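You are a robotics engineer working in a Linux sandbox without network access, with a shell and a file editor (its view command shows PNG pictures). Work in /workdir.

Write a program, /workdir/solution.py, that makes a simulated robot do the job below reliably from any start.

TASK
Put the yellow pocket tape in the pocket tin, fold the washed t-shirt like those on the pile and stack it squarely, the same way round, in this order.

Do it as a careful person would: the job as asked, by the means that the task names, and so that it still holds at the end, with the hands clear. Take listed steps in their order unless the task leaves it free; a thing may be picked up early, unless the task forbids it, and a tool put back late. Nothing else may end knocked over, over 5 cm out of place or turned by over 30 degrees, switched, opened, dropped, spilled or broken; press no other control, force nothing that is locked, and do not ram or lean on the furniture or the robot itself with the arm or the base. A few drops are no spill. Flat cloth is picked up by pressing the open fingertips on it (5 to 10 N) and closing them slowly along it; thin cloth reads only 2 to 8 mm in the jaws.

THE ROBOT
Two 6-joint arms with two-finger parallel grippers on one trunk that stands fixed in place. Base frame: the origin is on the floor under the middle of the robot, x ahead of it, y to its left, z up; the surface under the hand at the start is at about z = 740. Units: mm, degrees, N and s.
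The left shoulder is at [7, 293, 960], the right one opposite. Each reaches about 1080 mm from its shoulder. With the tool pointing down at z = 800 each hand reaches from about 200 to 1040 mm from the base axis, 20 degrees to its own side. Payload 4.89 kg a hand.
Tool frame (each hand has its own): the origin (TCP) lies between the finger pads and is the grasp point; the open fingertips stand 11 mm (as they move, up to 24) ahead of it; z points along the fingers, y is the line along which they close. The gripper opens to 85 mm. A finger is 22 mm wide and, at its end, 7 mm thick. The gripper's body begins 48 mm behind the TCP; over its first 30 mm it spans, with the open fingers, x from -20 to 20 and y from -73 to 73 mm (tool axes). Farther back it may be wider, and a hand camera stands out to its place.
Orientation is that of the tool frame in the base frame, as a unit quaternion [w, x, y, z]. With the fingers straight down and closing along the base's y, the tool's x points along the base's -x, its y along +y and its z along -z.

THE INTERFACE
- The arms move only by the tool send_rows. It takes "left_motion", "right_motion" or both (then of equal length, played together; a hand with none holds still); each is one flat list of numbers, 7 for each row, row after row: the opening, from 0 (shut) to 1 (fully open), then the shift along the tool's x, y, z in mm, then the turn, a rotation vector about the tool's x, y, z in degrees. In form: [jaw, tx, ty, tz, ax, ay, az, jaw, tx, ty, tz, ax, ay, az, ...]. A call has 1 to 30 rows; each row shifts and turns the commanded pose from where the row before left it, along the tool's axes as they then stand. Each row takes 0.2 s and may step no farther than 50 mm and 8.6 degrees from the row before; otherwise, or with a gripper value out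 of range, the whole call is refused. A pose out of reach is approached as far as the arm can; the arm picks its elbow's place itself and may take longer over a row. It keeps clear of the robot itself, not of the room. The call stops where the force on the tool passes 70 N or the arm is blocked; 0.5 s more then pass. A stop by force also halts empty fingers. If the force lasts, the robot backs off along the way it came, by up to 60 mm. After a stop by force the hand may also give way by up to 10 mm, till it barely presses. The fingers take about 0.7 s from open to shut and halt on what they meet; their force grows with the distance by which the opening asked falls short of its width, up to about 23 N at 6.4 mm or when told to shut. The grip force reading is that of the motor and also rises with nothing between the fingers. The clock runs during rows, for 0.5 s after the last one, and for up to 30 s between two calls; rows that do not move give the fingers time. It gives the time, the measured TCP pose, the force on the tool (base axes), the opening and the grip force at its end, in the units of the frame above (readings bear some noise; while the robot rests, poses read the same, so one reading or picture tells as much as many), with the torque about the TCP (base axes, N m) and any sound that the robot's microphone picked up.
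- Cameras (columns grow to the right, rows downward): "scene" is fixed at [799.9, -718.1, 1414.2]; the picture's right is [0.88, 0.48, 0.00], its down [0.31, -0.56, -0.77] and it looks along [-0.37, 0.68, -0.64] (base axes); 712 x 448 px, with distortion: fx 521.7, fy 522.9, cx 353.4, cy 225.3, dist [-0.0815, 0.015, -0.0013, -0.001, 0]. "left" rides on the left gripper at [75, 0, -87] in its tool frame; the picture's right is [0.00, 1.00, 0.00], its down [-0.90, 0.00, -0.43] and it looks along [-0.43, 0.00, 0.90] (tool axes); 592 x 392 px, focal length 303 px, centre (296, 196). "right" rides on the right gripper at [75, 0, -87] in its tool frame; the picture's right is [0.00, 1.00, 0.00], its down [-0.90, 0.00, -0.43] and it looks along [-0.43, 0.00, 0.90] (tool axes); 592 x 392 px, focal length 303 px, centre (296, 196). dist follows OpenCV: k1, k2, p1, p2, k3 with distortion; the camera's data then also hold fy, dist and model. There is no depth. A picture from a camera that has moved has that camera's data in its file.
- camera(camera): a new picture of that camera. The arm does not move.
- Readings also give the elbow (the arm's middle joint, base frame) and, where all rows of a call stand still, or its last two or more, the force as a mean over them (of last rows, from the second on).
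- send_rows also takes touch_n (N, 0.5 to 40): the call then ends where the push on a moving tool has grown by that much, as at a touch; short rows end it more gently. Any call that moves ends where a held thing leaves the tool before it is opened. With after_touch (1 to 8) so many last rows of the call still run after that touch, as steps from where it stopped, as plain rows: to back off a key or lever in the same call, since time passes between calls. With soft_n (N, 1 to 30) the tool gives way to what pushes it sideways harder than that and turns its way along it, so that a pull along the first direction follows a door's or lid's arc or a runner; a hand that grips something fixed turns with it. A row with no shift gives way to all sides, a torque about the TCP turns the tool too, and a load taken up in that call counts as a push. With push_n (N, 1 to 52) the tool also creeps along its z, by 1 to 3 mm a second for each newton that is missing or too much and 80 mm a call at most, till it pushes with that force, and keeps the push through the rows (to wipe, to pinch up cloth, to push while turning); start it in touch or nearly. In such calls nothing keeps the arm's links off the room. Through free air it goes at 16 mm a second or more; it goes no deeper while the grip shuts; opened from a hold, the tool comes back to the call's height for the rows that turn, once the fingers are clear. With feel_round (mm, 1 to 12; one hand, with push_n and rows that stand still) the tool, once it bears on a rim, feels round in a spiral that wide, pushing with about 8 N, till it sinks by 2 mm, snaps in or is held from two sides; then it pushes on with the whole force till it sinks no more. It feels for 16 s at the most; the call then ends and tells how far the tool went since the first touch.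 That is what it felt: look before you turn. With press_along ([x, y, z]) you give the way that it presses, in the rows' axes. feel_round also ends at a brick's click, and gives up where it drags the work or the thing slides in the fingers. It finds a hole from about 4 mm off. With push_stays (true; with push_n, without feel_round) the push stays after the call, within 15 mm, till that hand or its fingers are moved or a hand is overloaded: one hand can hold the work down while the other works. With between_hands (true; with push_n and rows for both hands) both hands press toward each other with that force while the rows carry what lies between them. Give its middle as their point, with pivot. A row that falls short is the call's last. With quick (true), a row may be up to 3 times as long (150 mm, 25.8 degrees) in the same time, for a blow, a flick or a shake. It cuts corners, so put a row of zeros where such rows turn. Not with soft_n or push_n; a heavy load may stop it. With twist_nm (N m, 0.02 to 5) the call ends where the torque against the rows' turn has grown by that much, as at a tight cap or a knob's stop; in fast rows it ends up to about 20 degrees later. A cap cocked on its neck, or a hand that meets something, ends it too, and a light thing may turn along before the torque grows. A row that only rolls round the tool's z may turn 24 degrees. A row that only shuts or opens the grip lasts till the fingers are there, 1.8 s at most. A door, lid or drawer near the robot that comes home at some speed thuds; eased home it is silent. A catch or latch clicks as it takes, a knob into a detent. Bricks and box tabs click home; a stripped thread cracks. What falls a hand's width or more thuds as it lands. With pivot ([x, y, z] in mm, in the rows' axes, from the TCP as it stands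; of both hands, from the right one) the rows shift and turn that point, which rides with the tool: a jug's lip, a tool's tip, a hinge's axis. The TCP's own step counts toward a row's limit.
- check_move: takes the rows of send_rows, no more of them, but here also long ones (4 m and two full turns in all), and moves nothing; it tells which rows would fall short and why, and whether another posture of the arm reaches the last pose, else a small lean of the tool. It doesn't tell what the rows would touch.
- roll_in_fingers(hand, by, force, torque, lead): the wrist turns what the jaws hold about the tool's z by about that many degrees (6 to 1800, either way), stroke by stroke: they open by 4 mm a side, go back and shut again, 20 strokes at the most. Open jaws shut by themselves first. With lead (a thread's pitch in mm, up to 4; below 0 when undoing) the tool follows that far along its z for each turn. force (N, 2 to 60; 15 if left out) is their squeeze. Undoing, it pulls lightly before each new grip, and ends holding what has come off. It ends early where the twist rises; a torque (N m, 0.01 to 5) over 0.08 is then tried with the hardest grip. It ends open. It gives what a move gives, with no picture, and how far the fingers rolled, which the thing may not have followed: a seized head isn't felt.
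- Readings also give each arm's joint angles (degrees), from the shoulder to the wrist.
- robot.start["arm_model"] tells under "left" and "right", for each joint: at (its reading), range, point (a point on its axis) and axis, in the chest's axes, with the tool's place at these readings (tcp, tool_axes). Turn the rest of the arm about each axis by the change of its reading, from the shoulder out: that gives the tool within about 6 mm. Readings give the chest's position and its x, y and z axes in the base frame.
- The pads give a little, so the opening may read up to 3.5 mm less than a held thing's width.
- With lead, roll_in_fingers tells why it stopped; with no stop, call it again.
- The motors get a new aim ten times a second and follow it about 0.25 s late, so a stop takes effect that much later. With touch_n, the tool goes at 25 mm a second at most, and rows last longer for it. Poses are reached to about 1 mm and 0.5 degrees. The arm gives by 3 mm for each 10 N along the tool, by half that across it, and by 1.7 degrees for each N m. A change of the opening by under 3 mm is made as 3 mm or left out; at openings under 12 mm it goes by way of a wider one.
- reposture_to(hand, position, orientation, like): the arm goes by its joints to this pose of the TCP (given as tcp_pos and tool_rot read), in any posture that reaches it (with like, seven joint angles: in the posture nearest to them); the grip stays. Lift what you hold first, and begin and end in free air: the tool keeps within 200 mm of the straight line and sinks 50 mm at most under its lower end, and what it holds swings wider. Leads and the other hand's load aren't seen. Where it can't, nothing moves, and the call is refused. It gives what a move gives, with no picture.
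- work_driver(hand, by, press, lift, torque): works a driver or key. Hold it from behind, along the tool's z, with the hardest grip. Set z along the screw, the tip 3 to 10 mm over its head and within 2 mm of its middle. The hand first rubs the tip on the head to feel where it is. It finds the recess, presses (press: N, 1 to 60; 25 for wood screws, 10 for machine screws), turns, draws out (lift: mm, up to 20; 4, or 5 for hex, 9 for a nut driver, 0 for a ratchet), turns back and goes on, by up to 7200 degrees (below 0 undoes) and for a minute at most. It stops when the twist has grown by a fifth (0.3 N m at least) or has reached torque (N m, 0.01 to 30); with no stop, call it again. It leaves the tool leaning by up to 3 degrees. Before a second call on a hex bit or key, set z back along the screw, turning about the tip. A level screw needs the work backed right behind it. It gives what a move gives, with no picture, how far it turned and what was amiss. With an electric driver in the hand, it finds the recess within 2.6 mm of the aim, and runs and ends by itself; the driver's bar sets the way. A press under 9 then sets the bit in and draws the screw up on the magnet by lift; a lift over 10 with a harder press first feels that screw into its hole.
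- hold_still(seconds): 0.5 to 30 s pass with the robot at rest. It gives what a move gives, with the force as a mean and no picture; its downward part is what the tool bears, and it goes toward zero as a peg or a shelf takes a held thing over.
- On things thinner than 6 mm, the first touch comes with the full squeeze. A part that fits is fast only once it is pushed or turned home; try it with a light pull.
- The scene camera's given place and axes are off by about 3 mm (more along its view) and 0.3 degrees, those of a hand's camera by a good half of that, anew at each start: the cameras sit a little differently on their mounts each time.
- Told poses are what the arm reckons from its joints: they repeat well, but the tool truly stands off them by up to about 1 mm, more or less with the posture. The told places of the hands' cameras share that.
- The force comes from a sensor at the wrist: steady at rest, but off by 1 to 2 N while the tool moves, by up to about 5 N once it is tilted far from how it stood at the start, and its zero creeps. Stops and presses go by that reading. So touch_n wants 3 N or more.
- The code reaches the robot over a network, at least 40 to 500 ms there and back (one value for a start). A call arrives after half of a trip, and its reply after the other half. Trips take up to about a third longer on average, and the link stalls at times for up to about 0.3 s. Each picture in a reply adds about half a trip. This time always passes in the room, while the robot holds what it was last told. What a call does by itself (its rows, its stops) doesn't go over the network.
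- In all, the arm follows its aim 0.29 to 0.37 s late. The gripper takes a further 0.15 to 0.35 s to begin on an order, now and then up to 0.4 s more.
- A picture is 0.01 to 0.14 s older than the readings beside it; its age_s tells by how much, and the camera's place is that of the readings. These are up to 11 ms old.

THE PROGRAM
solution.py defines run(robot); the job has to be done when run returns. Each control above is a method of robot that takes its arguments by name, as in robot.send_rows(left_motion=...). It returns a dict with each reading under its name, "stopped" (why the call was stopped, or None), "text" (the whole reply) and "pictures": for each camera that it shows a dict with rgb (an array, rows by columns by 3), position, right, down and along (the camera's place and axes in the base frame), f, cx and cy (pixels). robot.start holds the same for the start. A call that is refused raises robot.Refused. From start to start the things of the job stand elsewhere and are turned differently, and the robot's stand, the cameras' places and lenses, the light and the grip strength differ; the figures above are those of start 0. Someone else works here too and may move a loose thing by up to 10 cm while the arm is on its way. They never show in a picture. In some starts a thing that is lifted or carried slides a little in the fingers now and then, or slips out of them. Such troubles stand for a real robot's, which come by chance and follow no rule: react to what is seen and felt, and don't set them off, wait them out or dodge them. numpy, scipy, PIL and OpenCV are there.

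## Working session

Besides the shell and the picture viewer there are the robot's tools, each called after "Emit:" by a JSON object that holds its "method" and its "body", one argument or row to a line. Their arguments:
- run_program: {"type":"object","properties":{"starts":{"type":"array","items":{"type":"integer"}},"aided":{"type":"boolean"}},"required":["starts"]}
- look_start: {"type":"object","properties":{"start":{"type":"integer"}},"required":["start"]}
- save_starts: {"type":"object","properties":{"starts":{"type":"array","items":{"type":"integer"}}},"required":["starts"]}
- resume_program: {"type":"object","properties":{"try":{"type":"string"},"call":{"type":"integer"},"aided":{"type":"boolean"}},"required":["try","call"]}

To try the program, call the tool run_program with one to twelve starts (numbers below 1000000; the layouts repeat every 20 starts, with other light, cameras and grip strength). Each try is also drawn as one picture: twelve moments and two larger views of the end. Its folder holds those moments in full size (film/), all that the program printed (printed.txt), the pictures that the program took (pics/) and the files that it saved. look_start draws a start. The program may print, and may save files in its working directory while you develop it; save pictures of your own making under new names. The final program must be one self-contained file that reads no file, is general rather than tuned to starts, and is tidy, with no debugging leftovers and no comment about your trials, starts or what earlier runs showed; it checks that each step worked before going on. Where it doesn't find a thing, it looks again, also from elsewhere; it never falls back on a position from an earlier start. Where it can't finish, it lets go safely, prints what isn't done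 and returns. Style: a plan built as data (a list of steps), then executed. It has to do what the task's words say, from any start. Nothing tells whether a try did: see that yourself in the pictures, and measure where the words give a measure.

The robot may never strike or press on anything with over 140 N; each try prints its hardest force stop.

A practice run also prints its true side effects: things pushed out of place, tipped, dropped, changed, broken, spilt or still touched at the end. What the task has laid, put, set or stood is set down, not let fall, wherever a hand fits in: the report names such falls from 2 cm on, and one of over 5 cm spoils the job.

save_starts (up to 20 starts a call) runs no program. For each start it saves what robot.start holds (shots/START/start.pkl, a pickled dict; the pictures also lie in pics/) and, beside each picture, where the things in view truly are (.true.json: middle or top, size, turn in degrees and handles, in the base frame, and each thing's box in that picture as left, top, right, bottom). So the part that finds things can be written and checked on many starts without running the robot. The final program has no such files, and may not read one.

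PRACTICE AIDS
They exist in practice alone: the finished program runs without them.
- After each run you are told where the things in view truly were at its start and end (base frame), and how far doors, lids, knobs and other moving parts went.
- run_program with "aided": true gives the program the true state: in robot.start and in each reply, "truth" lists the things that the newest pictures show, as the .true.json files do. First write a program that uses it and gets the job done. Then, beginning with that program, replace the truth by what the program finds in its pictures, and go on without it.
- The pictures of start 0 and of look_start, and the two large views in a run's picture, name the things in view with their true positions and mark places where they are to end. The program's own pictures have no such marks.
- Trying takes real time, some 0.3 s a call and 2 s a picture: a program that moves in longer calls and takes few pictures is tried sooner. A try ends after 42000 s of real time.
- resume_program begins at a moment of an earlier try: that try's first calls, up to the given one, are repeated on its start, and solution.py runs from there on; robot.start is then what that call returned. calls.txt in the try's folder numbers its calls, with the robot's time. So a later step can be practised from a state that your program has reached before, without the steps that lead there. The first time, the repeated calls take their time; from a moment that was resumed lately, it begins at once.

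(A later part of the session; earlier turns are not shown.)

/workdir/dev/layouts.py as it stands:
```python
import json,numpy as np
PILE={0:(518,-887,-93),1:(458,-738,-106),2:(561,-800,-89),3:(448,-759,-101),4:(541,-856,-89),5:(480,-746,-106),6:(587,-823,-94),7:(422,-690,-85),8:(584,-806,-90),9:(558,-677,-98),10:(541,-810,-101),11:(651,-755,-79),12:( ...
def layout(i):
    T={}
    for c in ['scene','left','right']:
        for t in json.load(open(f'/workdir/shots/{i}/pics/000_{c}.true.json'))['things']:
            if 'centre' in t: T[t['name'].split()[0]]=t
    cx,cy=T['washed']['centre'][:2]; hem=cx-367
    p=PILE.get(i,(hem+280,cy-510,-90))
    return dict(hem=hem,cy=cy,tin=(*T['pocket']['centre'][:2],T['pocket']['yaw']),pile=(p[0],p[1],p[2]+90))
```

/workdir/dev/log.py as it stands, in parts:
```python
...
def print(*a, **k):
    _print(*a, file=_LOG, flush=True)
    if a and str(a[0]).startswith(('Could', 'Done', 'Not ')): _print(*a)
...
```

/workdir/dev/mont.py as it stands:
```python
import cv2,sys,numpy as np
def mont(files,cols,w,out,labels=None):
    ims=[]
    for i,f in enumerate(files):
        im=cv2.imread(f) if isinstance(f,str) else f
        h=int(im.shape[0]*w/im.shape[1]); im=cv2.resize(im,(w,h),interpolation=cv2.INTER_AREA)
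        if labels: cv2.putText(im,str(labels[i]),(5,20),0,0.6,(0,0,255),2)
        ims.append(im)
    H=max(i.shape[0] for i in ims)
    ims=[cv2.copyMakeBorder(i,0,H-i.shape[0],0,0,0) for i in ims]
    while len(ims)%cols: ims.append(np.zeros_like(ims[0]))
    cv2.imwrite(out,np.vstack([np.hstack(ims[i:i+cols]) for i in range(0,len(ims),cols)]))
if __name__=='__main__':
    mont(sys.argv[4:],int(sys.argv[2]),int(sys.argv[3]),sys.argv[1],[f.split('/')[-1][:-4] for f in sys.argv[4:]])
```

```bash
cd /workdir/dev; cat src/e_hands.py src/f_job.py; cat var.py x9.py log.py
```

```text
# ---------------------------------------------------------------- moving

def paced(keys, step, ramp):
    """Poses along the keys, a row apart, that start and end gently."""
    dense = finer(keys, 12)
    lengths = []
    for hand in BOTH:
        tcp, turn = tool_frame(dense[:, hand])
        lengths += [np.linalg.norm(np.diff(tcp, axis=0), axis=1) / step,
                    np.degrees((turn[:-1].inv() * turn[1:]).magnitude()) / 7.5]
    covered = np.r_[0, np.cumsum(np.max(lengths, 0) + 1e-6)]
    for count in itertools.count(1):
        speed = np.minimum(1, np.minimum(np.arange(1, count + 1), np.arange(count, 0, -1)) / ramp)
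        if speed.sum() >= covered[-1]:
            at = np.interp(speed.cumsum() / speed.sum() * covered[-1], covered, np.arange(len(dense)))
            return between(dense, at)


def raised(poses):
    """Both hands' poses at cruising height or above, drawn in where that is out of reach."""
    poses = poses.copy()
    for hand, pose in enumerate(poses):
        if pose[2] < CRUISE:
            pose[2] = CRUISE
            pose[:2] -= max(0, 8 - posture(hand, pose[None])[1][0]) * unit(bearing(hand, pose))
    return poses


def arguments(motions):
    return {NAMES[hand] + '_motion': np.round(rows, 3).ravel().tolist() for hand, rows in motions.items()}


class Hands:
    """Moves the arms through hand poses, and reads and looks with them."""

    def __init__(self, robot):
        self.robot = robot
        self.far_edge = 1000.0
        self.note(robot.start)
        self.jaws = [min(1.0, self.width(hand) / STROKE) for hand in BOTH]

    def note(self, readings):
        self.readings = readings
        self.poses = np.array([self.read_pose(hand) for hand in BOTH])

    def read_pose(self, hand):
        tcp, turn, joints = (np.array(self.readings[f'{NAMES[hand]}_{key}'], float)
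                             for key in ('tcp_pos', 'tool_rot', 'joint angles'))
        wound = joints[0] - joints[-1]
        return hand_pose(tcp, Rotation.from_quat(np.roll(turn, -1)), wound if hand == RIGHT else -wound)

    def width(self, hand):
        return self.readings[NAMES[hand] + '_grip_width']

    def rows(self, path, hands):
        """The rows that take these hands from where they are along a path."""
        motions = {}
        for hand in hands:
            tcp, turn = tool_frame(np.vstack([self.poses[hand], path[:, hand]]))
            back = turn[:-1].inv()
            motions[hand] = np.c_[np.full(len(path), self.jaws[hand]), back.apply(np.diff(tcp, axis=0)),
                                  (back * turn[1:]).as_rotvec(degrees=True)]
        return motions

    def send(self, motions, **options):
        self.note(self.robot.send_rows(**arguments(motions), **options))
        return self.readings['stopped']

    def can_follow(self, path):
        return 'fall short' not in self.robot.check_move(**arguments(self.rows(path, BOTH)))['text']

    def grip(self, hands, openings, **options):
        """Take the jaws through these openings where they stand."""
        stopped = self.send({hand: [(opening, 0, 0, 0, 0, 0, 0) for opening in openings] for hand in hands},
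                            **options)
        for hand in hands:
            self.jaws[hand] = openings[-1]
        if stopped:
            raise Trouble(stopped)

    def follow(self, keys, step=45, ramp=2, hands=BOTH, **options):
        """Move through poses of both hands; tells whether a touch that was asked for ended it."""
        path = paced(np.array([self.poses, *keys]), step, ramp)
        for part in np.array_split(path, -(-len(path) // 30)):
            stopped = self.send(self.rows(part, hands), **options)
            if stopped and 'touch_n' in options and 'as was asked' in stopped:
                return True
            if stopped:
                raise Trouble(stopped)
            if np.abs(self.poses - part[-1]).max() > 15:
                raise Trouble('an arm fell short of its aim')
        return False

    def move(self, hand, *poses, **options):
        """Move one hand straight through poses."""
        keys = np.tile(self.poses, (len(poses), 1, 1))
        keys[:, hand] = poses
        return self.follow(keys, hands=[hand], **options)

    def route(self, end, room):
        """Keys to poses of both hands, over the things and round each other."""
        stops = np.array([self.poses, raised(self.poses), PARKED, raised(end), end])
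        onward = [(0, 1), (1, 2, 3), (2, 3), (3, 4), (4,)]

        @functools.cache
        def way_on(at):
            """The cost and the keys of the best way on, with each hand at one of its stops."""
            ways = []
            for after in itertools.product(onward[at[LEFT]], onward[at[RIGHT]]):
                if after != at:
                    leg = np.array([stops[at, BOTH], stops[after, BOTH]])
                    tight = np.maximum(0, room - margins(finer(leg, 12), self.far_edge)[1:])
                    length = np.linalg.norm(leg[1] - leg[0], axis=1).max() + 5
                    cost, keys = way_on(after)
                    ways.append((cost + length * (1 + (tight ** 2).mean()), [leg[1], *keys]))
            return min(ways, key=lambda way: way[0], default=(0, []))
        return way_on((0, 0))[1]

    def travel(self, goals):
        """Bring hands to poses; a hand that would be in the way is parked."""
        end = np.array([goals.get(hand, self.poses[hand]) for hand in BOTH])
        if margins(end[None], self.far_edge)[0, 0] < 35:
            end = np.array([goals.get(hand, PARKED[hand]) for hand in BOTH])
        try:
            self.follow(self.route(end, 25))
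        except Trouble:
            self.follow(self.route(PARKED, 50))
            self.follow(self.route(end, 50))

    def rest(self, seconds):
        self.note(self.robot.hold_still(seconds=seconds))

    def picture(self, hand):
        return View(self.robot.camera(camera=NAMES[hand])['pictures'][NAMES[hand]])

    def look(self, targets, height, yaw=0):
        """Views of one point for each hand that is given one; the other is parked."""
        self.travel({hand: view_pose(hand, np.asarray(targets[hand], float), height, yaw)
                     if hand in targets else PARKED[hand] for hand in BOTH})
        return [self.picture(hand) for hand in targets]

    def withdraw(self):
        """Draw low hands back along their fingers, then up a little."""
        low = self.poses[:, 2:3] < CRUISE
        back = drawn_back(self.poses, 35 * low)
        self.follow([back, above(back, 25 * low)], step=30)


# ---------------------------------------------------------------- the job

SURVEY = [{LEFT: (400, 170), RIGHT: (420, -720)}, {LEFT: (760, -20), RIGHT: (760, -520)},
          {LEFT: (640, 380), RIGHT: (600, -950)}, {LEFT: (420, -100), RIGHT: (380, -900)},
          {LEFT: (600, 120), RIGHT: (520, -620)}, {LEFT: (480, 300), RIGHT: (720, -780)}]
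TAPE_WIDTH = 52
PINCH_FORCE = 8


class Job:
    """What is known of the things, and the steps that change them."""

    def __init__(self, robot):
        self.hands = Hands(robot)
        self.edges = self.tape = self.tin = self.shirt = self.pile = None
        self.spot = self.home = None        # where the pile is needed, and where it belongs
        self.look_of_pile = PILE

    def survey(self):
        """Find everything, from more places as long as something is missing."""
        views = self.hands.look(SURVEY[0], 520)
        for targets in SURVEY[1:]:
            views += self.hands.look(targets, 520)
            found = [locate(views, thing) for thing in (TAPE, TIN, SHIRT, PILE)]
            self.edges = table_edges(views)
            if self.edges and all(pose is not None for pose in found):
                self.tape, self.tin, self.shirt, self.pile = found
                self.hands.far_edge = self.edges.far
                return
        raise Trouble('the tape, the tin, the shirt and the pile are not all to be seen')

    def find(self, thing, near, hand, height):
        """Look at a thing afresh where it was, and from elsewhere if it doesn't show there."""
        length, width = np.ptp(thing.outline, axis=0)
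        views = []
        for aside, higher, turn in [(0, 0, 0), (0, 150, -30), (-150, 150, -90), (150, 150, 30)]:
            views += self.hands.look({hand: middle(thing, near) + (0, aside)}, min(560, height + higher),
                                     near[2] + 90 * (length >= width) + turn)
            pose = locate(views, thing, near)
            if pose is not None:
                return pose
        raise Trouble(f'the {thing.name} is not to be seen')

    # ------------------------------------------------------------ the tape

    def tape_in_tin(self):
        self.tin = self.find(TIN, self.tin, LEFT, 380)
        self.tape = self.find(TAPE, self.tape, LEFT, 280)
        return (np.abs(relative(self.tin, self.tape)) < TIN.outline.max(0) - 20).all()

    def put_tape(self):
        if self.tape_in_tin():
            return
        try:
            self.carry_tape()
        finally:
            self.hands.grip([LEFT], [max(0.78, self.hands.jaws[LEFT])])
            self.hands.withdraw()
        if not self.tape_in_tin():
            raise Trouble('it does not lie in the tin')

    def carry_tape(self):
        hands = self.hands
        tin = placed(self.tin, TIN.outline)
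        yaws = wrap(self.tape[2], 90) + np.array([0, -90, 90])
        yaw = max(yaws, key=lambda yaw: min(15, separation(
            placed((*self.tape[:2], yaw), rectangle(-12, 12, -55, 55)), tin)))
        grasp = np.r_[self.tape[:2], TABLE + 3, yaw, 0, 0]
        target = np.r_[self.tin[:2], TABLE + 3, yaw + wrap(self.tin[2] + 90 - yaw, 180), 0, 0]
        hands.jaws[LEFT] = 0.95
        hands.travel({LEFT: above(grasp, 40)})
        if hands.move(LEFT, grasp, step=5, ramp=1, touch_n=5):
            raise Trouble('a finger met something on the way down')
        hands.grip([LEFT], [0.5])
        if abs(hands.width(LEFT) - TAPE_WIDTH) > 6:
            raise Trouble('the jaws did not close on it')
        hands.move(LEFT, above(grasp, 40), above(target, 40), step=30)
        hands.move(LEFT, above(target, -6), step=4, ramp=1, touch_n=4)
        if hands.poses[LEFT, 2] > target[2] + 17:
            hands.move(LEFT, above(target, 40), above(grasp, 40), step=30)
            hands.move(LEFT, above(grasp, -6), step=4, ramp=1, touch_n=4)
            raise Trouble('it met the rim of the tin')
        self.tape = self.tin

    # ------------------------------------------------------------ the shirt

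    def approach(self, fold, paths):
        """Bring the hands over the start of a path that they can follow, and return that path."""
        hands = self.hands
        hands.jaws = [fold.opening] * 2
        for path in paths:
            if margins(path, hands.far_edge).min() < 0:
                continue
            heights = np.array([above(path[0], height) for height in (150, 100, 45)])
            hands.travel(dict(enumerate(heights[np.minimum(15, margins(heights, hands.far_edge).min(1)).argmax()])))
            if hands.can_follow(path):
                if has_moved([hands.picture(hand) for hand in BOTH], fold.thing, self.shirt):
                    raise Trouble('the shirt has been moved')
                return path
        raise Trouble('the hands cannot both follow the fold')

    def pinch(self, fold, poses):
        """Press the open fingertips on the cloth and shut them along it, until they hold every layer."""
        hands = self.hands
        start = poses.copy()
        start[:, 2] += 3 + 11 * np.sin(np.radians(np.linalg.norm(start[:, 4:], axis=1)))
        for more in range(4):
            opening = fold.opening + 0.1 * more
            hands.jaws = [opening] * 2
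            hands.follow([above(start, 30)])
            hands.follow([start], step=10, ramp=1)
            hands.grip(BOTH, [opening] * 3 + [*np.arange(opening, 0.05, -0.125), 0, 0],
                       push_n=PINCH_FORCE + 0.6 * more)
            if min(map(hands.width, BOTH)) > fold.thickness:
                return
            self.release()
        raise Trouble('the cloth could not be pinched')

    def release(self):
        self.hands.grip(BOTH, [0.4])
        self.hands.withdraw()

    def fold(self, fold, paths):
        hands = self.hands
        path = self.approach(fold, paths)
        self.pinch(fold, path[0])
        reached = 0
        try:
            for station, step, seconds in fold.moves:
                hands.follow(path[LEG * reached + 1:LEG * station + 1], step=step, ramp=5)
                if min(map(hands.width, BOTH)) < 1:
                    raise Trouble('the cloth slipped out of a hand')
                if seconds:
                    hands.rest(seconds)
                reached = station
        except Trouble:
            nearest = np.abs(path - hands.poses).sum((1, 2)).argmin()
            hands.follow(above(path[nearest::-1], 10), step=30)
            raise
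        finally:
            self.release()
        hands.follow(path[path[:, :, 2].min(1) > fold.floor + 130][-1:])

    def fold_across(self):
        self.shirt = self.find(SHIRT, self.shirt, RIGHT, 560)
        paths, place, self.spot = plan_layout(self.shirt, self.tin, self.pile, self.edges)
        self.fold(CROSS_FOLD, paths)
        self.shirt = place

    def see_folded(self):
        self.shirt = self.find(FOLDED, self.shirt, RIGHT, 540)

    def fold_onto_pile(self):
        self.see_folded()
        self.fold(SIDE_FOLDS, plan_fold(SIDE_FOLDS, self.shirt, self.pile, self.pile, self.edges.far))
        self.look_of_pile = STACK

    def check_stack(self):
        if np.linalg.norm(relative(self.pile, self.find(STACK, self.pile, RIGHT, 540))) > 25:
            raise Trouble('the shirt does not lie squarely on the pile')

    # ------------------------------------------------------------ the pile

    def see_pile(self):
        self.pile = self.find(self.look_of_pile, self.pile, RIGHT, 540)

    def pile_is_at(self, goal, tolerance):
        return np.linalg.norm(relative(self.pile, goal)) < tolerance

    def slide_pile(self, goal, lean):
        """Push the pile to a place, with two fingertips low on its side."""
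        if self.pile_is_at(goal, 20):
            return
        hands = self.hands
        ready, start, end, away = push_poses(self.pile, goal, lean)
        hands.jaws[RIGHT] = 1.0
        hands.travel({LEFT: PARKED[LEFT], RIGHT: above(ready, 120)})
        try:
            hands.move(RIGHT, above(ready, 75), step=20)
            if hands.move(RIGHT, ready, step=5, ramp=1, touch_n=4):
                raise Trouble('a finger met something beside the pile')
            hands.move(RIGHT, start, step=8, ramp=1)
            hands.move(RIGHT, end, step=22, ramp=4)
            hands.move(RIGHT, away, step=30)
        finally:
            self.pile = self.pile + np.r_[hands.poses[RIGHT, :2] - ready[:2], 0]
            self.see_pile()
        if not self.pile_is_at(goal, 30):
            raise Trouble('it did not go where it was pushed')

    def fetch_pile(self):
        if self.home is None:
            self.see_pile()
            self.home = self.pile
        self.slide_pile(self.spot, 0)

    def return_pile(self):
        if self.home is not None:
            self.slide_pile(self.home, 10)

    def park(self):
        self.hands.travel(dict(enumerate(PARKED)))


# A step that tidies up is taken even after another one has failed.
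Step = namedtuple('Step', 'name action tries tidies')
PLAN = [Step('find the things', Job.survey, 2, False),
        Step('put the tape in the tin', Job.put_tape, 5, False),
        Step('fold the shirt across', Job.fold_across, 3, False),
        Step('check the cross fold', Job.see_folded, 1, False),
        Step('slide the pile within reach of both hands', Job.fetch_pile, 3, False),
        Step('fold the sides under, onto the pile', Job.fold_onto_pile, 3, False),
        Step('check the stack', Job.check_stack, 1, False),
        Step('slide the pile back to its place', Job.return_pile, 3, True),
        Step('take the hands clear', Job.park, 2, True)]


def carry_out(step, job, robot):
    for _ in range(step.tries):
        try:
            step.action(job)
            return True
        except (Trouble, robot.Refused) as trouble:
            print(f'Could not {step.name}: {trouble}.')
    return False


def run(robot):
    job = Job(robot)
    undone = []
    for step in PLAN:
        if (undone and not step.tidies) or not carry_out(step, job, robot):
            undone.append(step.name)
    print('Not done: ' + '; '.join(undone) + '.' if undone else 'Done.')
def variant(t0, f_end, f_turn, rise=12, shear=15, low=(69, 34), back=(55, 38), step=47, s=-19, span=260):
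    Lr = 219 + t0; a = -(Lr - f_end + 25) / 2 + 2; end = a + Lr - f_end - 4; z = Lr + 9 - f_turn; t = z - Lr - 17 + a + f_end - 7; top = Lr + 152
    return SIDE_FOLDS._replace(lift=[(498, t0, 4, 0, 0, 0), (498, t0 - 100, top, 0, 0, 0)], span=span,
        lay=[(s, t + top - z - 18, top, 0, 0, 0), (s + shear, t, z, 0, rise, 0), (s + shear, t + back[0], z - back[1], 0, rise, 0), (s, end - low[0], low[1], 0, 0, 0), (s, end, 18, 0, 0, 0)],
        moves=[(1, 40, 0), (2, 35, 1.5), (6, step, 0)])
LABEL = 'BDEG'[START // 20 % 4]
SIDE_FOLDS = dict(B=variant(134, 90, 86), D=variant(138, 104, 78), E=variant(148, 118, 114), G=variant(134, 98, 94, rise=-15, shear=0))[LABEL]
print(LABEL, SIDE_FOLDS.lay)

# ======================= DEV LOGGING
import os, sys, time, pickle
_LOG = open('log.txt', 'a'); _print = print
def print(*a, **k):
    _print(*a, file=_LOG, flush=True)
    if a and str(a[0]).startswith(('Could', 'Done', 'Not ')): _print(*a)
np.set_printoptions(linewidth=220, suppress=True, precision=1)
START = int(os.getcwd().split('start')[-1]); T0 = time.time(); TRUTH = {}; LAST = []
def _who():
    names = []; f = sys._getframe(2)
    while f and f.f_code.co_name != 'carry_out':
        names.append(f.f_code.co_name); f = f.f_back
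    return '<'.join(n for n in names if n not in ('follow', '_follow', '_send', '<listcomp>'))[:45]
_send0 = Hands.send
def _send(self, motions, **o):
    st = _send0(self, motions, **o); r = self.readings
    print('%5.1f (%4d) %-40s' % (r['time'], time.time() - T0, _who()), *['| %s F%s w%.1f' % (np.round(self.poses[h]).astype(int), np.round(r[NAMES[h] + '_force']).astype(int), self.width(h)) for h in motions], (st or '')[:150], flush=True)
    for line in r['text'].split('\n'):
        if 'reach' in line or 'short' in line or 'sound' in line or 'thud' in line: print('   !!', line[:250])
    return st
Hands.send = _send
def snap(robot, cam):
    rep = robot.camera(camera=cam); TRUTH['now'] = rep.get('truth', []); LAST.append(dict(rep['pictures'][cam]))
    return rep['pictures'][cam]
Hands.picture = lambda self, hand: View(snap(self.robot, NAMES[hand]))
def truth(name):
    return [t for t in TRUTH.get('now', []) if name in t['name'] and 'centre' in t]
def cloth(tag='', frame=None):
    t = truth('washed')
    if t:
        t = t[0]; P = np.array(t['own_corners'] + [t['neck']])
        if frame is not None: P[:, :2] = [relative(frame, p) for p in P]
        print('   cloth', tag, 'top', t['top_z'], P.round().astype(int).tolist(), 'open', t['lies_open'])
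_locate0 = locate
def locate(views, thing, near=None):
    p = _locate0(views, thing, near)
    key = {'tape': 'pocket tape', 'tin': 'pocket tin', 'pile': 'folded', 'stack': 'folded'}.get(thing.name)
    print('   found', thing.name, p, 'shift', None if p is None or near is None else np.r_[relative(near, p), p[2] - near[2]], [(t['centre'], t['yaw'] + 90 * (key == 'folded')) for t in truth(key)][:1] if key else '')
    if not key and p is not None: cloth('seen', p)
    return p
_moved0 = has_moved
def has_moved(views, thing, pose):
    o = np.abs(edge_offsets(views, thing, pose, 40)); print('   MOVED?', (o > 25).sum(), (o <= 25).sum(), np.nanmedian(o).round(1))
    return _moved0(views, thing, pose)
_follow0 = Hands.follow
def _follow(self, keys, **o):
    r = _follow0(self, keys, **o)
    if sys._getframe(1).f_code.co_name == 'fold': snap(self.robot, 'scene'); cloth()
    return r
Hands.follow = _follow
_plan_layout0 = plan_layout
def plan_layout(*a):
    r = _plan_layout0(*a); print('   PLAN half', middle(FOLDED, r[1]), r[1][2], 'spot', r[2], 'args', a); return r
def _can(self, path):
    t = self.robot.check_move(**arguments(self.rows(path, BOTH)))['text']
    print('   CHECK', margins(path, self.far_edge).min(0), t[:300].replace('\n', ' '))
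    return 'fall short' not in t
Hands.can_follow = _can
def sideviews(job):
    """keeps the last look from above and adds an oblique look at the stack from the right"""
    h = job.hands; c = job.pile; out = dict(pose=c, top=LAST[-1], label=LABEL); cloth('final', c)
    if job.look_of_pile is not STACK: return
    n = unit(c[2] - 90); best = None
    for lean in (20, 30, 10):
        yaw = bearing(RIGHT, c[:2] + 330 * n) + wrap(c[2] - 90 - bearing(RIGHT, c[:2] + 330 * n))
        pose = np.r_[c[:2] + 330 * n, 1000, yaw + (180 if yaw < 0 else -180), -n * lean]
        pose[:3] -= tool_frame(pose)[1].apply(CAMERA)
        if best is None and margins(np.array([[PARKED[LEFT], pose]]), h.far_edge).min() > 10: best = pose
    if best is not None:
        try: h.travel({RIGHT: best}); h.picture(RIGHT); out['side'] = LAST[-1]
        except Trouble as e: print('   view failed', e)
    pickle.dump(out, open('stack.pkl', 'wb'))
LABEL = ''
PLAN.insert(-2, Step('views', sideviews, 1, True))
```

```bash
cd /workdir/dev; cat pk4.py pk3.py t24.py; ls /workdir/runs | tail -70 | tr '\n' ' '; OMP_NUM_THREADS=1 python pk4.py 022
```

```text
"""compact packet montage: top view and the side view of the right crease corner; sorted by label"""
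import sys,glob,pickle,numpy as np,cv2
from mont import mont
from pk3 import ortho,unit
cells=[]
F=sum((glob.glob(f'/workdir/runs/{r}*/stack.pkl') for r in sys.argv[1:]),[])
for lab,n,d in sorted((d['label'],int(f.split('start')[-1].split('/')[0]),d) for f in F for d in [pickle.load(open(f,'rb'))]):
    a=ortho(d['top'],d['pose'],812,f"{n} L{n%20} {lab}",res=1.5,s0=-205,s1=200,w=180); b=np.zeros((90,240,3),np.uint8)
    if 'side' in d:
        c=d['side']; p=d['pose']; P=np.r_[p[:2]-60*unit(p[2])-130*unit(p[2]+90),800]; r=np.array([c['right'],c['down'],c['along']])@(P-c['position']); u,v=r[:2]/r[2]*c['f']+[c['cx'],c['cy']]
        b=cv2.getRectSubPix(np.array(c['rgb'])[...,::-1].copy(),(240,90),(float(u),float(v)))[::-1]
    cells.append(np.vstack([a,b]))
mont(cells,6,240,'/workdir/dev/a.png')
"""packet views from stack.pkl"""
import sys,glob,pickle,os,numpy as np,cv2
sys.path.insert(0,'/workdir/dev')
from mont import mont
unit=lambda a:np.array([np.cos(np.radians(a)),np.sin(np.radians(a))])
def ortho(c,pose,z,label,res=1.5,s0=-230,s1=220,w=195):
    S,T=np.meshgrid(np.arange(s1,s0,-res),np.arange(w,-w,-res),indexing='ij')
    P=np.array(pose[:2])+S[...,None]*unit(pose[2])+T[...,None]*unit(pose[2]+90)
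    r=(np.concatenate([P,np.full(S.shape+(1,),z)],-1)-c['position'])@np.array([c['right'],c['down'],c['along']]).T
    uv=np.float32(r[...,:2]/r[...,2:]*c['f']+[c['cx']-.5,c['cy']-.5])
    im=cv2.remap(np.array(c['rgb'])[...,::-1].copy(),uv[...,0],uv[...,1],cv2.INTER_CUBIC)
    px=lambda s,t:(int(round((w-t)/res)),int(round((s1-s)/res)))
    cv2.rectangle(im,px(-186,-143),px(186,143),(0,255,0),1); cv2.putText(im,label,(3,14),0,0.5,(255,255,255),1)
    return im
if __name__=='__main__':
    cells=[]
    for f in sorted(sum((glob.glob(f'/workdir/runs/{r}*/stack.pkl') for r in sys.argv[1:]),[]),key=lambda f:int(f.split('start')[-1].split('/')[0])%20):
        d=pickle.load(open(f,'rb')); n=int(f.split('start')[-1].split('/')[0])
        a=ortho(d['top'],d['pose'],812,f"{n} L{n%20} {d['label']}")
        b=np.zeros((300,186,3),np.uint8)
        if 'side' in d: b=cv2.resize(cv2.rotate(np.array(d['side']['rgb'])[110:370,110:530,::-1],cv2.ROTATE_90_CLOCKWISE),(186,300),interpolation=cv2.INTER_AREA)
        cells.append(np.hstack([a,b]))
    mont(cells,3,cells[0].shape[1],'/workdir/dev/a.png')
import sys,pickle,numpy as np,cv2,glob
from mont import mont
unit=lambda a:np.array([np.cos(np.radians(a)),np.sin(np.radians(a))])
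cells=[]
for n in sys.argv[1:]:
    d=pickle.load(open(glob.glob(f'/workdir/runs/*_start{n}/stack.pkl')[-1],'rb')); c=d['side']; p=d['pose']
    P=np.r_[p[:2]-120*unit(p[2])-130*unit(p[2]+90),805]; r=np.array([c['right'],c['down'],c['along']])@(P-c['position']); u,v=(r[:2]/r[2]*c['f']+[c['cx'],c['cy']]).astype(int)
    im=cv2.getRectSubPix(np.array(c['rgb'])[...,::-1].copy(),(170,110),(float(u),float(v)))
    im=cv2.resize(im,None,fx=2.6,fy=2.6,interpolation=cv2.INTER_CUBIC); cv2.putText(im,n,(3,14),0,.5,(255,255,255)); cells.append(im)
mont(cells,3,cells[0].shape[1],'a.png')
018_start16 018_start2 018_start4 018_start6 019_start1002 019_start1022 019_start1042 019_start1062 019_start1082 019_start1102 019_start1122 019_start1142 019_start1162 019_start1182 019_start1202 019_start1222 020_start1980 020_start1984 020_start1986 020_start1991 020_start1997 020_start1999 020_start2001 020_start2007 020_start2008 020_start2010 020_start2012 020_start2018 021_start1 021_start2 021_start3 021_start4 021_start5 021_start6 022_start3000 022_start3001 022_start3002 022_start3003 022_start3005 022_start3008 022_start3009 022_start3011 022_start3012 022_start3013 022_start3014 022_start3019 025_start4000 025_start4009 025_start4013 025_start4024 025_start4029 025_start4033 025_start4047 025_start4049 025_start4053 025_start4069 025_start4073 025_start4078 026_start4005 026_start4006 026_start4015 026_start4025 026_start4030 026_start4036 026_start4042 026_start4045 026_start4057 026_start4060 026_start4065 026_start4068 
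```

View /workdir/dev/a.png

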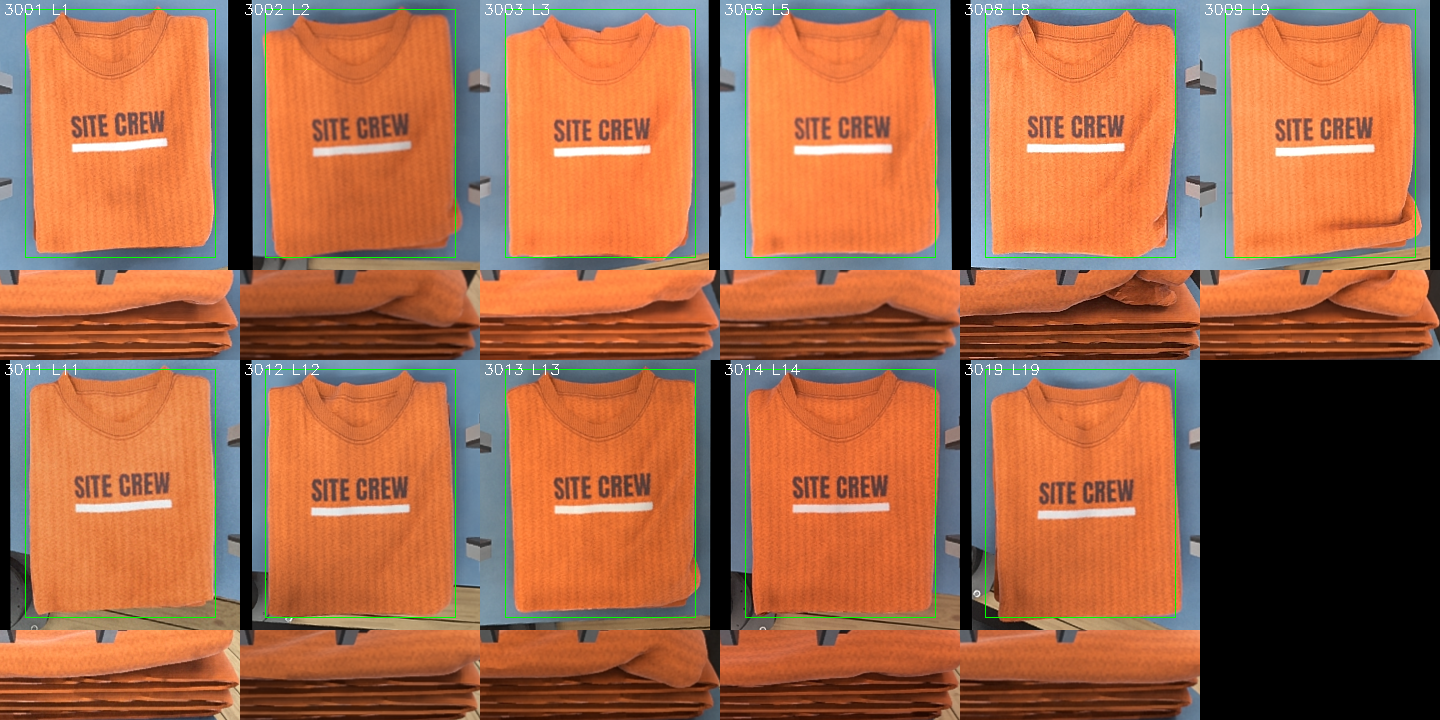

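```bash
cd /workdir/runs; ls 022_start3009 022_start3009/film 022_start3009/pics | head -70; cat 022_start3009/printed.txt | tail; grep -n "cloth final" */log.txt | tail -30 | cut -c1-220
```

```text
022_start3009:
calls.txt
film
film.png
log.txt
pics
printed.txt
solution.py
stack.pkl

022_start3009/film:
00_0s.png
01_23s.png
02_37s.png
03_63s.png
04_82s.png
05_91s.png
06_103s.png
07_121s.png
08_148s.png
09_171s.png
10_185s.png
11_223s.png

022_start3009/pics:
000_left.json
000_left.png
000_right.json
000_right.png
000_scene.json
000_scene.png
002_left.json
002_left.png
003_right.json
003_right.png
006_left.json
006_left.png
007_right.json
007_right.png
010_left.json
010_left.png
012_left.json
012_left.png
025_left.json
025_left.png
027_left.json
027_left.png
030_right.json
030_right.png
034_left.json
034_left.png
035_right.json
035_right.png
041_scene.json
041_scene.png
043_scene.json
043_scene.png
047_scene.json
047_scene.png
052_scene.json
052_scene.png
054_right.json
054_right.png
058_right.json
058_right.png
069_right.json
069_right.png
071_right.json
071_right.png
075_left.json
Done.
013_start6/log.txt:67:   cloth final {'centre': [485.0, -423.0, 813.0], 'top_z': 844.0, 'own_corners': [[614.0, -344.0, 807.0], [577.0, -580.0, 772.0], [612.0, -450.0, 800.0], [593.0, -456.0, 819.0]], 'lies_open': 0.29, 
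013_start6/log.txt:80:   cloth final {'centre': [547.0, -823.0, 813.0], 'top_z': 844.0, 'own_corners': [[679.0, -749.0, 807.0], [633.0, -981.0, 769.0], [674.0, -854.0, 800.0], [655.0, -860.0, 819.0]], 'lies_open': 0.3, '
016_start1/log.txt:18:   cloth final top 841.0 hem gap 96 [[569, -405, 805], [530, -493, 805], [529, -438, 802], [513, -483, 824], [619, -470, 800]] open 0.29
017_start14/log.txt:18:   cloth final top 852.0 hem gap 35 [[569, -438, 801], [596, -461, 802], [582, -420, 806], [574, -522, 825], [664, -459, 810]] open 0.24
018_start1/log.txt:68:   cloth final top 838.0 hem gap 129 [[628, -341, 806], [593, -465, 804], [598, -379, 803], [571, -422, 813], [667, -423, 800]] open 0.29
018_start14/log.txt:69:   cloth final top 852.0 hem gap 92 [[580, -288, 800], [583, -380, 800], [477, -308, 800], [510, -397, 808], [617, -330, 800]] open 0.29
018_start16/log.txt:69:   cloth final top 845.0 hem gap 92 [[620, -379, 800], [594, -467, 800], [520, -379, 800], [519, -472, 811], [653, -419, 800]] open 0.3
018_start2/log.txt:69:   cloth final top 844.0 hem gap 96 [[598, -358, 801], [616, -452, 800], [521, -375, 800], [543, -458, 812], [662, -398, 800]] open 0.29
018_start4/log.txt:68:   cloth final top 842.0 hem gap 97 [[553, -414, 804], [528, -508, 804], [530, -480, 800], [554, -502, 811], [640, -457, 800]] open 0.31
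018_start6/log.txt:69:   cloth final top 852.0 hem gap 170 [[599, -371, 804], [586, -541, 803], [576, -478, 804], [571, -453, 818], [657, -435, 801]] open 0.28
019_start1002/log.txt:69:   cloth final top 861.0 hem gap 62 [[639, -364, 800], [629, -425, 800], [543, -353, 800], [575, -460, 814], [684, -397, 800]] open 0.28
019_start1002/log.txt:79:   cloth final top 849.0 hem gap 62 [[639, -364, 800], [629, -425, 800], [543, -353, 800], [575, -460, 815], [684, -398, 800]] open 0.28
019_start1022/log.txt:70:   cloth final top 848.0 hem gap 92 [[555, -326, 800], [521, -412, 800], [451, -328, 800], [450, -415, 814], [589, -356, 800]] open 0.29
019_start1022/log.txt:81:   cloth final top 848.0 hem gap 92 [[555, -326, 800], [521, -412, 800], [451, -328, 800], [450, -415, 814], [589, -356, 800]] open 0.29
019_start1042/log.txt:69:   cloth final top 841.0 hem gap 98 [[606, -354, 800], [618, -451, 800], [531, -365, 800], [550, -452, 811], [671, -393, 800]] open 0.3
019_start1042/log.txt:80:   cloth final top 832.0 hem gap 113 [[577, -391, 800], [557, -502, 800], [509, -388, 800], [494, -478, 811], [617, -461, 800]] open 0.28
019_start1062/log.txt:69:   cloth final top 857.0 hem gap 85 [[611, -351, 800], [622, -435, 800], [521, -356, 800], [542, -441, 808], [659, -397, 800]] open 0.28
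019_start1062/log.txt:82:   cloth final top 847.0 hem gap 95 [[609, -355, 800], [612, -450, 800], [522, -358, 800], [530, -455, 808], [647, -420, 800]] open 0.28
019_start1102/log.txt:69:   cloth final top 857.0 hem gap 80 [[596, -372, 800], [576, -449, 800], [513, -372, 800], [517, -464, 820], [656, -398, 800]] open 0.29
019_start1102/log.txt:80:   cloth final top 859.0 hem gap 80 [[596, -372, 800], [576, -449, 800], [513, -372, 800], [517, -464, 820], [656, -398, 800]] open 0.29
019_start1122/log.txt:70:   cloth final top 838.0 hem gap 92 [[560, -312, 800], [561, -404, 800], [464, -322, 800], [485, -411, 807], [604, -346, 800]] open 0.3
019_start1142/log.txt:69:   cloth final top 862.0 hem gap 82 [[645, -355, 800], [619, -433, 800], [556, -358, 800], [569, -449, 810], [692, -383, 800]] open 0.29
019_start1142/log.txt:82:   cloth final top 854.0 hem gap 82 [[635, -369, 800], [606, -446, 800], [546, -367, 800], [553, -460, 809], [680, -407, 800]] open 0.29
019_start1162/log.txt:69:   cloth final top 858.0 hem gap 91 [[569, -354, 800], [574, -445, 800], [477, -365, 800], [481, -457, 808], [605, -388, 801]] open 0.29
019_start1162/log.txt:79:   cloth final top 856.0 hem gap 91 [[569, -354, 800], [574, -445, 800], [477, -365, 800], [481, -457, 809], [605, -388, 801]] open 0.29
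019_start1182/log.txt:67:   cloth final top 846.0 hem gap 87 [[618, -348, 800], [609, -435, 800], [517, -357, 800], [538, -445, 817], [664, -393, 800]] open 0.3
019_start1182/log.txt:78:   cloth final top 844.0 hem gap 87 [[618, -348, 800], [609, -435, 800], [517, -357, 800], [538, -444, 817], [664, -393, 800]] open 0.29
019_start1202/log.txt:70:   cloth final top 837.0 hem gap 111 [[547, -305, 801], [542, -416, 800], [442, -335, 800], [463, -404, 805], [585, -334, 800]] open 0.31
019_start1222/log.txt:70:   cloth final top 839.0 hem gap 95 [[568, -323, 800], [562, -418, 800], [464, -331, 800], [480, -421, 808], [601, -362, 800]] open 0.29
019_start1222/log.txt:83:   cloth final top 845.0 hem gap 108 [[561, -331, 800], [544, -438, 800], [458, -338, 800], [466, -430, 807], [584, -395, 800]] open 0.29
```

```bash
cd /workdir/runs; cat 022_start3009/log.txt | cut -c1-230 | tail -42; tail -30 022_start3009/calls.txt | cut -c1-160
```

```text
 92.8 (1426) grip<release<fold<fold_across            | [780  86 755   2   3 -22] F[0 1 1] w33.6 | [349  69 753   2   1 -22] F[-1  0  0] w34.0 
 94.5 (1430) withdraw<release<fold<fold_across        | [779 100 812   2   3 -22] F[0 2 1] w33.6 | [349  82 811   2   1 -22] F[-1 -1  0] w34.0 
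 97.9 (1436) fold<fold_across                         | [ 788 -136  943    2   18  -31] F[0 2 2] w33.6 | [ 356 -150  944    2    1  -16] F[-1  1  0] w34.0 
103.1 (1450) travel<look<find<see_folded              | [450 330 999   0   0   0] F[0 0 0] w33.6 | [ 570  -36 1156   92    0  -12] F[-1  0  1] w34.0 
   found half-folded shirt [551.1 425.5 -88.1] shift [ 5.1 -1.6 -0.1] 
110.9 (1468) travel<look<find<see_pile<fetch_pile     | [ 451  330 1002    0    0    0] F[0 0 0] w33.6 | [ 544 -726 1156  -98    2   12] F[ 0 -1  0] w34.0 
   found pile [ 557.5 -675.7   -8. ] shift [ 4.1  1.6 -0.2] []
115.0 (1481) travel<slide_pile<fetch_pile             | [ 450  329 1001    0    0    0] F[0 0 1] w33.6 | [ 570 -858  854  -98    0    0] F[-1 -1  1] w85.2 
116.7 (1485) move<slide_pile<fetch_pile               | [ 571 -858  809  -98    0    0] F[0 0 1] w85.2 
120.6 (1492) move<slide_pile<fetch_pile               | [ 571 -858  734  -98    0    0] F[0 0 1] w85.2 
122.3 (1498) move<slide_pile<fetch_pile               | [ 574 -834  735  -98    0    0] F[ 0 -2  0] w85.2 
126.0 (1523) move<slide_pile<fetch_pile               | [ 527 -606  734  -98    0    0] F[ 0 -2  0] w85.2 
127.4 (1530) move<slide_pile<fetch_pile               | [ 523 -630  734  -98    0    0] F[ 0 -1  0] w85.2 
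134.4 (1550) travel<look<find<see_pile<slide_pile<fetch_pi | [ 450  330 1000    0    0    0] F[0 0 0] w33.6 | [ 517 -400 1156   82   -2  -12] F[0 0 0] w85.2 
   found pile [ 515.8 -445.8   -8.1] shift [ 5.4  3.2 -0.2] []
138.7 (1563) travel<look<find<see_folded<fold_onto_pile | [ 450  330 1000    0    0    0] F[-1  0  1] w33.6 | [ 568  -40 1155   91    1  -12] F[0 0 1] w85.2 
   found half-folded shirt [551.8 426.  -88.1] shift [-0.4  0.6  0. ] 
147.6 (1587) travel<approach<fold<fold_onto_pile      | [695  61 895 -88   0   0] F[0 0 0] w59.6 | [ 704 -197  894  -88    0   -1] F[0 0 0] w59.2 
   CHECK [ 25.   24.4 307.4 407.4 272.  192.1  72.3 221.9 398.9 250.7 410.8] every row is in reach
   MOVED? 0 36 2.0
150.5 (1599) pinch<fold<fold_onto_pile                | [696  62 778 -89   0  -1] F[0 0 1] w59.6 | [ 704 -198  777  -88    0   -1] F[0 0 0] w59.2 
152.2 (1620) pinch<fold<fold_onto_pile                | [696  63 747 -88   0   0] F[-1  1  1] w59.6 | [ 705 -197  747  -88    0   -1] F[0 0 0] w59.2 
161.8 (2270) grip<pinch<fold<fold_onto_pile           | [696  62 745 -88   0   0] F[0 0 8] w5.6 | [ 706 -197  744  -88    0   -1] F[1 0 9] w8.0 
166.1 (2513) fold<fold_onto_pile                      | [ 599   61 1240  -88   -8   -2] F[ 0 -1  0] w5.6 | [ 604 -200 1239  -88   -1   -3] F[ 0  1 -1] w7.6 
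171.0 (2744) fold<fold_onto_pile                      | [ 378 -345 1305   -8    1  -32] F[0 2 1] w5.2 | [ 636 -382 1303   -8    5   -2] F[-2  0  0] w7.6 
178.7 (3140) fold<fold_onto_pile                      | [ 382 -318  819   -8    0    0] F[ 2 -2  2] w5.2 | [ 641 -356  819   -8    1   -1] F[-1 -1  0] w7.6 
180.8 (3292) grip<release<fold<fold_onto_pile         | [ 382 -318  818   -8    0    0] F[0 0 0] w34.0 | [ 641 -356  819   -8    1    0] F[0 0 0] w34.4 
182.5 (3387) withdraw<release<fold<fold_onto_pile     | [ 383 -318  879   -8    0    0] F[-1  0 -1] w34.0 | [ 641 -356  878   -8    1    0] F[ 0  0 -1] w34.4 
184.8 (3426) fold<fold_onto_pile                      | [ 371 -483  970   -8    7  -21] F[0 2 1] w34.0 | [ 628 -520  980   -8    2   -1] F[0 0 0] w34.4 
190.2 (3442) travel<look<find<check_stack             | [453 330 999   0   0   0] F[0 0 0] w34.0 | [ 523 -396 1155   82   -2  -12] F[0 0 0] w34.4 
   found stack [ 515.3 -448.9   -6.2] shift [-0.1 -3.2  2. ] []
194.3 (3454) travel<sideviews                         | [ 453  330 1000    0    0    0] F[0 0 1] w34.0 | [ 484 -665  921   82    3   20] F[ 1 -1  0] w34.4 
201.2 (3472) travel<slide_pile<return_pile            | [ 450  330 1000    0    0    0] F[0 0 0] w34.0 | [ 501 -263  852  -98   -2  -10] F[-1  0  1] w85.2 
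202.9 (3478) move<slide_pile<return_pile              | [ 501 -265  810  -99   -2  -10] F[0 0 0] w85.2 
207.0 (3488) move<slide_pile<return_pile              | [ 501 -263  734  -98   -1  -10] F[-1  0  0] w85.2 
208.8 (3493) move<slide_pile<return_pile              | [ 498 -287  734  -98   -1  -10] F[0 0 0] w85.2 
212.5 (3598) move<slide_pile<return_pile              | [ 549 -519  733  -98   -2  -10] F[-2  2  1] w85.2 
213.8 (3609) move<slide_pile<return_pile              | [ 553 -496  734  -98   -2  -10] F[-1  0  0] w85.2 
217.5 (3618) travel<look<find<see_pile<slide_pile<return_p | [ 451  330 1000    0    0    0] F[-1  0  0] w34.0 | [ 561 -728 1155  -98    2   12] F[ 1 -1  0] w85.2 
   found stack [ 556.2 -668.2   -6.4] shift [-12.8   8.    1.8] []
222.5 (3633) travel<park                              | [ 450  330 1000    0    0    0] F[0 0 1] w34.0 | [ 450 -679 1001    0    0    0] F[1 0 1] w85.2 
Done.
57 147.9 s check_move
58 148.2 s camera
59 148.6 s camera
60 150.5 s send_rows
61 152.2 s send_rows
62 161.8 s send_rows
63 166.1 s send_rows
64 166.3 s camera
65 171.0 s send_rows
66 171.3 s camera
67 173.8 s hold_still
68 178.7 s send_rows
69 178.9 s camera
70 180.8 s send_rows
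71 182.5 s send_rows
72 184.8 s send_rows
73 185.1 s camera
74 190.2 s send_rows
75 190.5 s camera
76 194.3 s send_rows
77 194.6 s camera
78 201.2 s send_rows
79 202.9 s send_rows
80 207.0 s send_rows
81 208.8 s send_rows
82 212.5 s send_rows
83 213.8 s send_rows
84 217.5 s send_rows
85 217.8 s camera
86 222.5 s send_rows
```

```bash
cd /workdir/dev; cat t22.py; cat test_plan.py | head -60; cat x7.py x8.py; which gcc cc g++ clang tcc; python -c "import numba" ; python -c "import mujoco"
```

```text
import sys,re,glob
exec(''.join(open(f'/workdir/dev/src/{f}.py').read() for f in ('a_head','b_vision','c_arm','d_plan','e_hands')))
np.set_printoptions(linewidth=220,suppress=True,precision=0)
for n,res in zip((3001,3011,3012,3014,3019,3003,3002,3005,3013,3008,3009),'ok ok ok ok ok ok- bulge bulge bulge ruck pleat'.split()):
    log=open(f'/workdir/runs/022_start{n}/log.txt').read(); num=lambda s:np.array([float(v) for v in s.split()])
    sh=num(re.findall(r'found half-folded shirt \[([^\]]*)\]',log)[-1]); pile=num(re.findall(r'found pile \[([^\]]*)\]',log)[-1]); far=float(re.findall(r'far=np.float64\(([\d.]*)',log)[0])
    P=plan_fold(SIDE_FOLDS,sh,pile,pile,far)[0]; out=[]
    for h in BOTH:
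        o=[]
        for k in (0,2,3,4,5,6):
            p=P[LEG*k,h]; line=(sh if k<2 else pile)[2]
            o.append('%3.0f,%3.0f,%3.0f'%(p[4:]@unit(line),p[4:]@unit(line+90),wrap(p[3]-line,180)))
        out.append(' | '.join(o))
    w=re.findall(r'pinch<fold<fold_onto_pile.*?w([\d.]+).*?w([\d.]+)',log)[-1]
    print(n,res.ljust(5),'L',out[0],'rows',len(paced(P[2*LEG:],47,5)),w,'\n           R',out[1])
import sys,pickle,time
exec(''.join(open(f'/workdir/dev/src/{f}.py').read() for f in ('a_head','b_vision','c_arm','d_plan')))
from layouts import layout
np.set_printoptions(linewidth=200,suppress=True)
def rand(k):
    g=np.random.default_rng(k); hem=g.choice([238,288,338,388],p=[.3,.3,.3,.1]); cy=g.choice([-140,-190,-240,-290,-340],p=[.15,.3,.3,.15,.1]); u=g.uniform
    return dict(hem=float(hem),cy=float(cy),tin=(hem+u(170,350),cy+u(325,500),u(-36,36)),pile=(hem+u(175,320),cy-u(475,590),u(-20,20)))
_pf=plan_fold; N=[0]
def plan_fold(*a): N[0]+=1; return _pf(*a)
for k in map(int,sys.argv[1:]):
    L=layout(k) if k<20 else rand(k); t0=time.time(); N[0]=0
    shirt=np.array([L['hem'],L['cy'],0.]); pile=np.array(L['pile'],float); far=L['hem']+757; tin=np.array(L['tin'],float)
    try: cross,place,spot=plan_layout(shirt,tin,pile,Edges(L['hem']-35,far,L['cy']+735))
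    except Trouble as e: print(k,{a:np.round(b).tolist() for a,b in L.items()},'none',N[0]//2,flush=True); continue
    n=N[0]//2; t=time.time()-t0; sides=plan_fold(SIDE_FOLDS,place,spot,spot,far)[0]; r=relative(pile,spot); A=placed(place,FOLDED_AREA)
    print(k,'half',np.round(middle(FOLDED,place)),place[2],'left %.0f skew %.0f'%(r[1],np.degrees(np.arctan2(-r[0],r[1]))),'spot',np.round(spot),'min',[round(margins(with_ends(P),far,q).min()) for P,q in ((cross[0],pile),(sides,spot))],'clear %.0f %.0f'%(separation(A,placed(tin,TIN.outline)),separation(A,swept_by(pile,spot))),'n',n,'t %.0f'%t,flush=True)
LABEL = 'ABC'[START // 20 % 3]
if LABEL == 'B': SIDE_FOLDS = SIDE_FOLDS._replace(moves=[(1, 40, 0), (2, 35, 1.5), (4, 25, 0), (6, 25, 0)])
def run(robot):
    rng = np.random.default_rng(START); hands = Hands(robot); hands.travel(dict(enumerate(PARKED))); out = []
    ALL = sum([pickle.load(open(f'/workdir/dev/q{i}.pkl', 'rb')) for i in (0, 1)], [])
    sc = np.array([30, 30, 25, 6, 10, 10]); t0 = time.time()
    while len(out) < 600 and time.time() - t0 < 1500:
        P = ALL[rng.integers(len(ALL))]; i = rng.integers(0, len(P)) if rng.random() < .25 else rng.integers(8, len(P)); p0 = P[i]
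        C = p0 + rng.normal(0, 1, (80, 2, 6)) * sc * rng.uniform(.4, 1.5); C[..., 2] = np.maximum(C[..., 2], 742); m = margins(C, 2000)
        a = (m[:, 1:].min(1) > 5) & (m[:, 0] < -35) & (m[:, 0] > -70); b = (m[:, 1:].min(1) > 5) & (m[:, 0] > 32)
        if not a.any() or not b.any(): continue
        p = C[a][rng.integers(a.sum())]; q = C[b][np.argmin(np.abs((C[b] - p) / sc).sum((1, 2)))]
        for pre in ([[PARKED[0], (PARKED[1] + q[1]) / 2], [PARKED[0], q[1]], [(PARKED[0] + q[0]) / 2, q[1]]], [[(PARKED[0] + q[0]) / 2, PARKED[1]], [q[0], PARKED[1]], [q[0], (PARKED[1] + q[1]) / 2]],
                    [(PARKED + P[8]) / 2, P[8], (P[8] + q) / 2]):
            path = np.concatenate([[hands.poses], pre, finer([q, p], 26)]); m = margins(path[:5], 2000)
            if m.min() > 0 and m[:, 0].min() > 25: break
        else: continue
        try: text = robot.check_move(**arguments(hands.rows(path[1:], BOTH)))['text']
        except robot.Refused as e: print('refused', e); continue
        out.append((path, text))
    pickle.dump(out, open('gaps.pkl', 'wb')); print('Done', len(out))which: no gcc in (/usr/local/sbin:/usr/local/bin:/usr/sbin:/usr/bin:/sbin:/bin)
which: no cc in (/usr/local/sbin:/usr/local/bin:/usr/sbin:/usr/bin:/sbin:/bin)
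which: no g++ in (/usr/local/sbin:/usr/local/bin:/usr/sbin:/usr/bin:/sbin:/bin)
which: no clang in (/usr/local/sbin:/usr/local/bin:/usr/sbin:/usr/bin:/sbin:/bin)
which: no tcc in (/usr/local/sbin:/usr/local/bin:/usr/sbin:/usr/bin:/sbin:/bin)
Traceback (most recent call last):
  File "<string>", line 1, in <module>
    import numba
ModuleNotFoundError: No module named 'numba'
```

```bash
cd /workdir/dev; OMP_NUM_THREADS=1 python pk4.py 025 026; python - <<'E'
import cv2
a=cv2.imread('/workdir/dev/a.png'); print(a.shape)
E
```

```text
(1440, 1440, 3)
```

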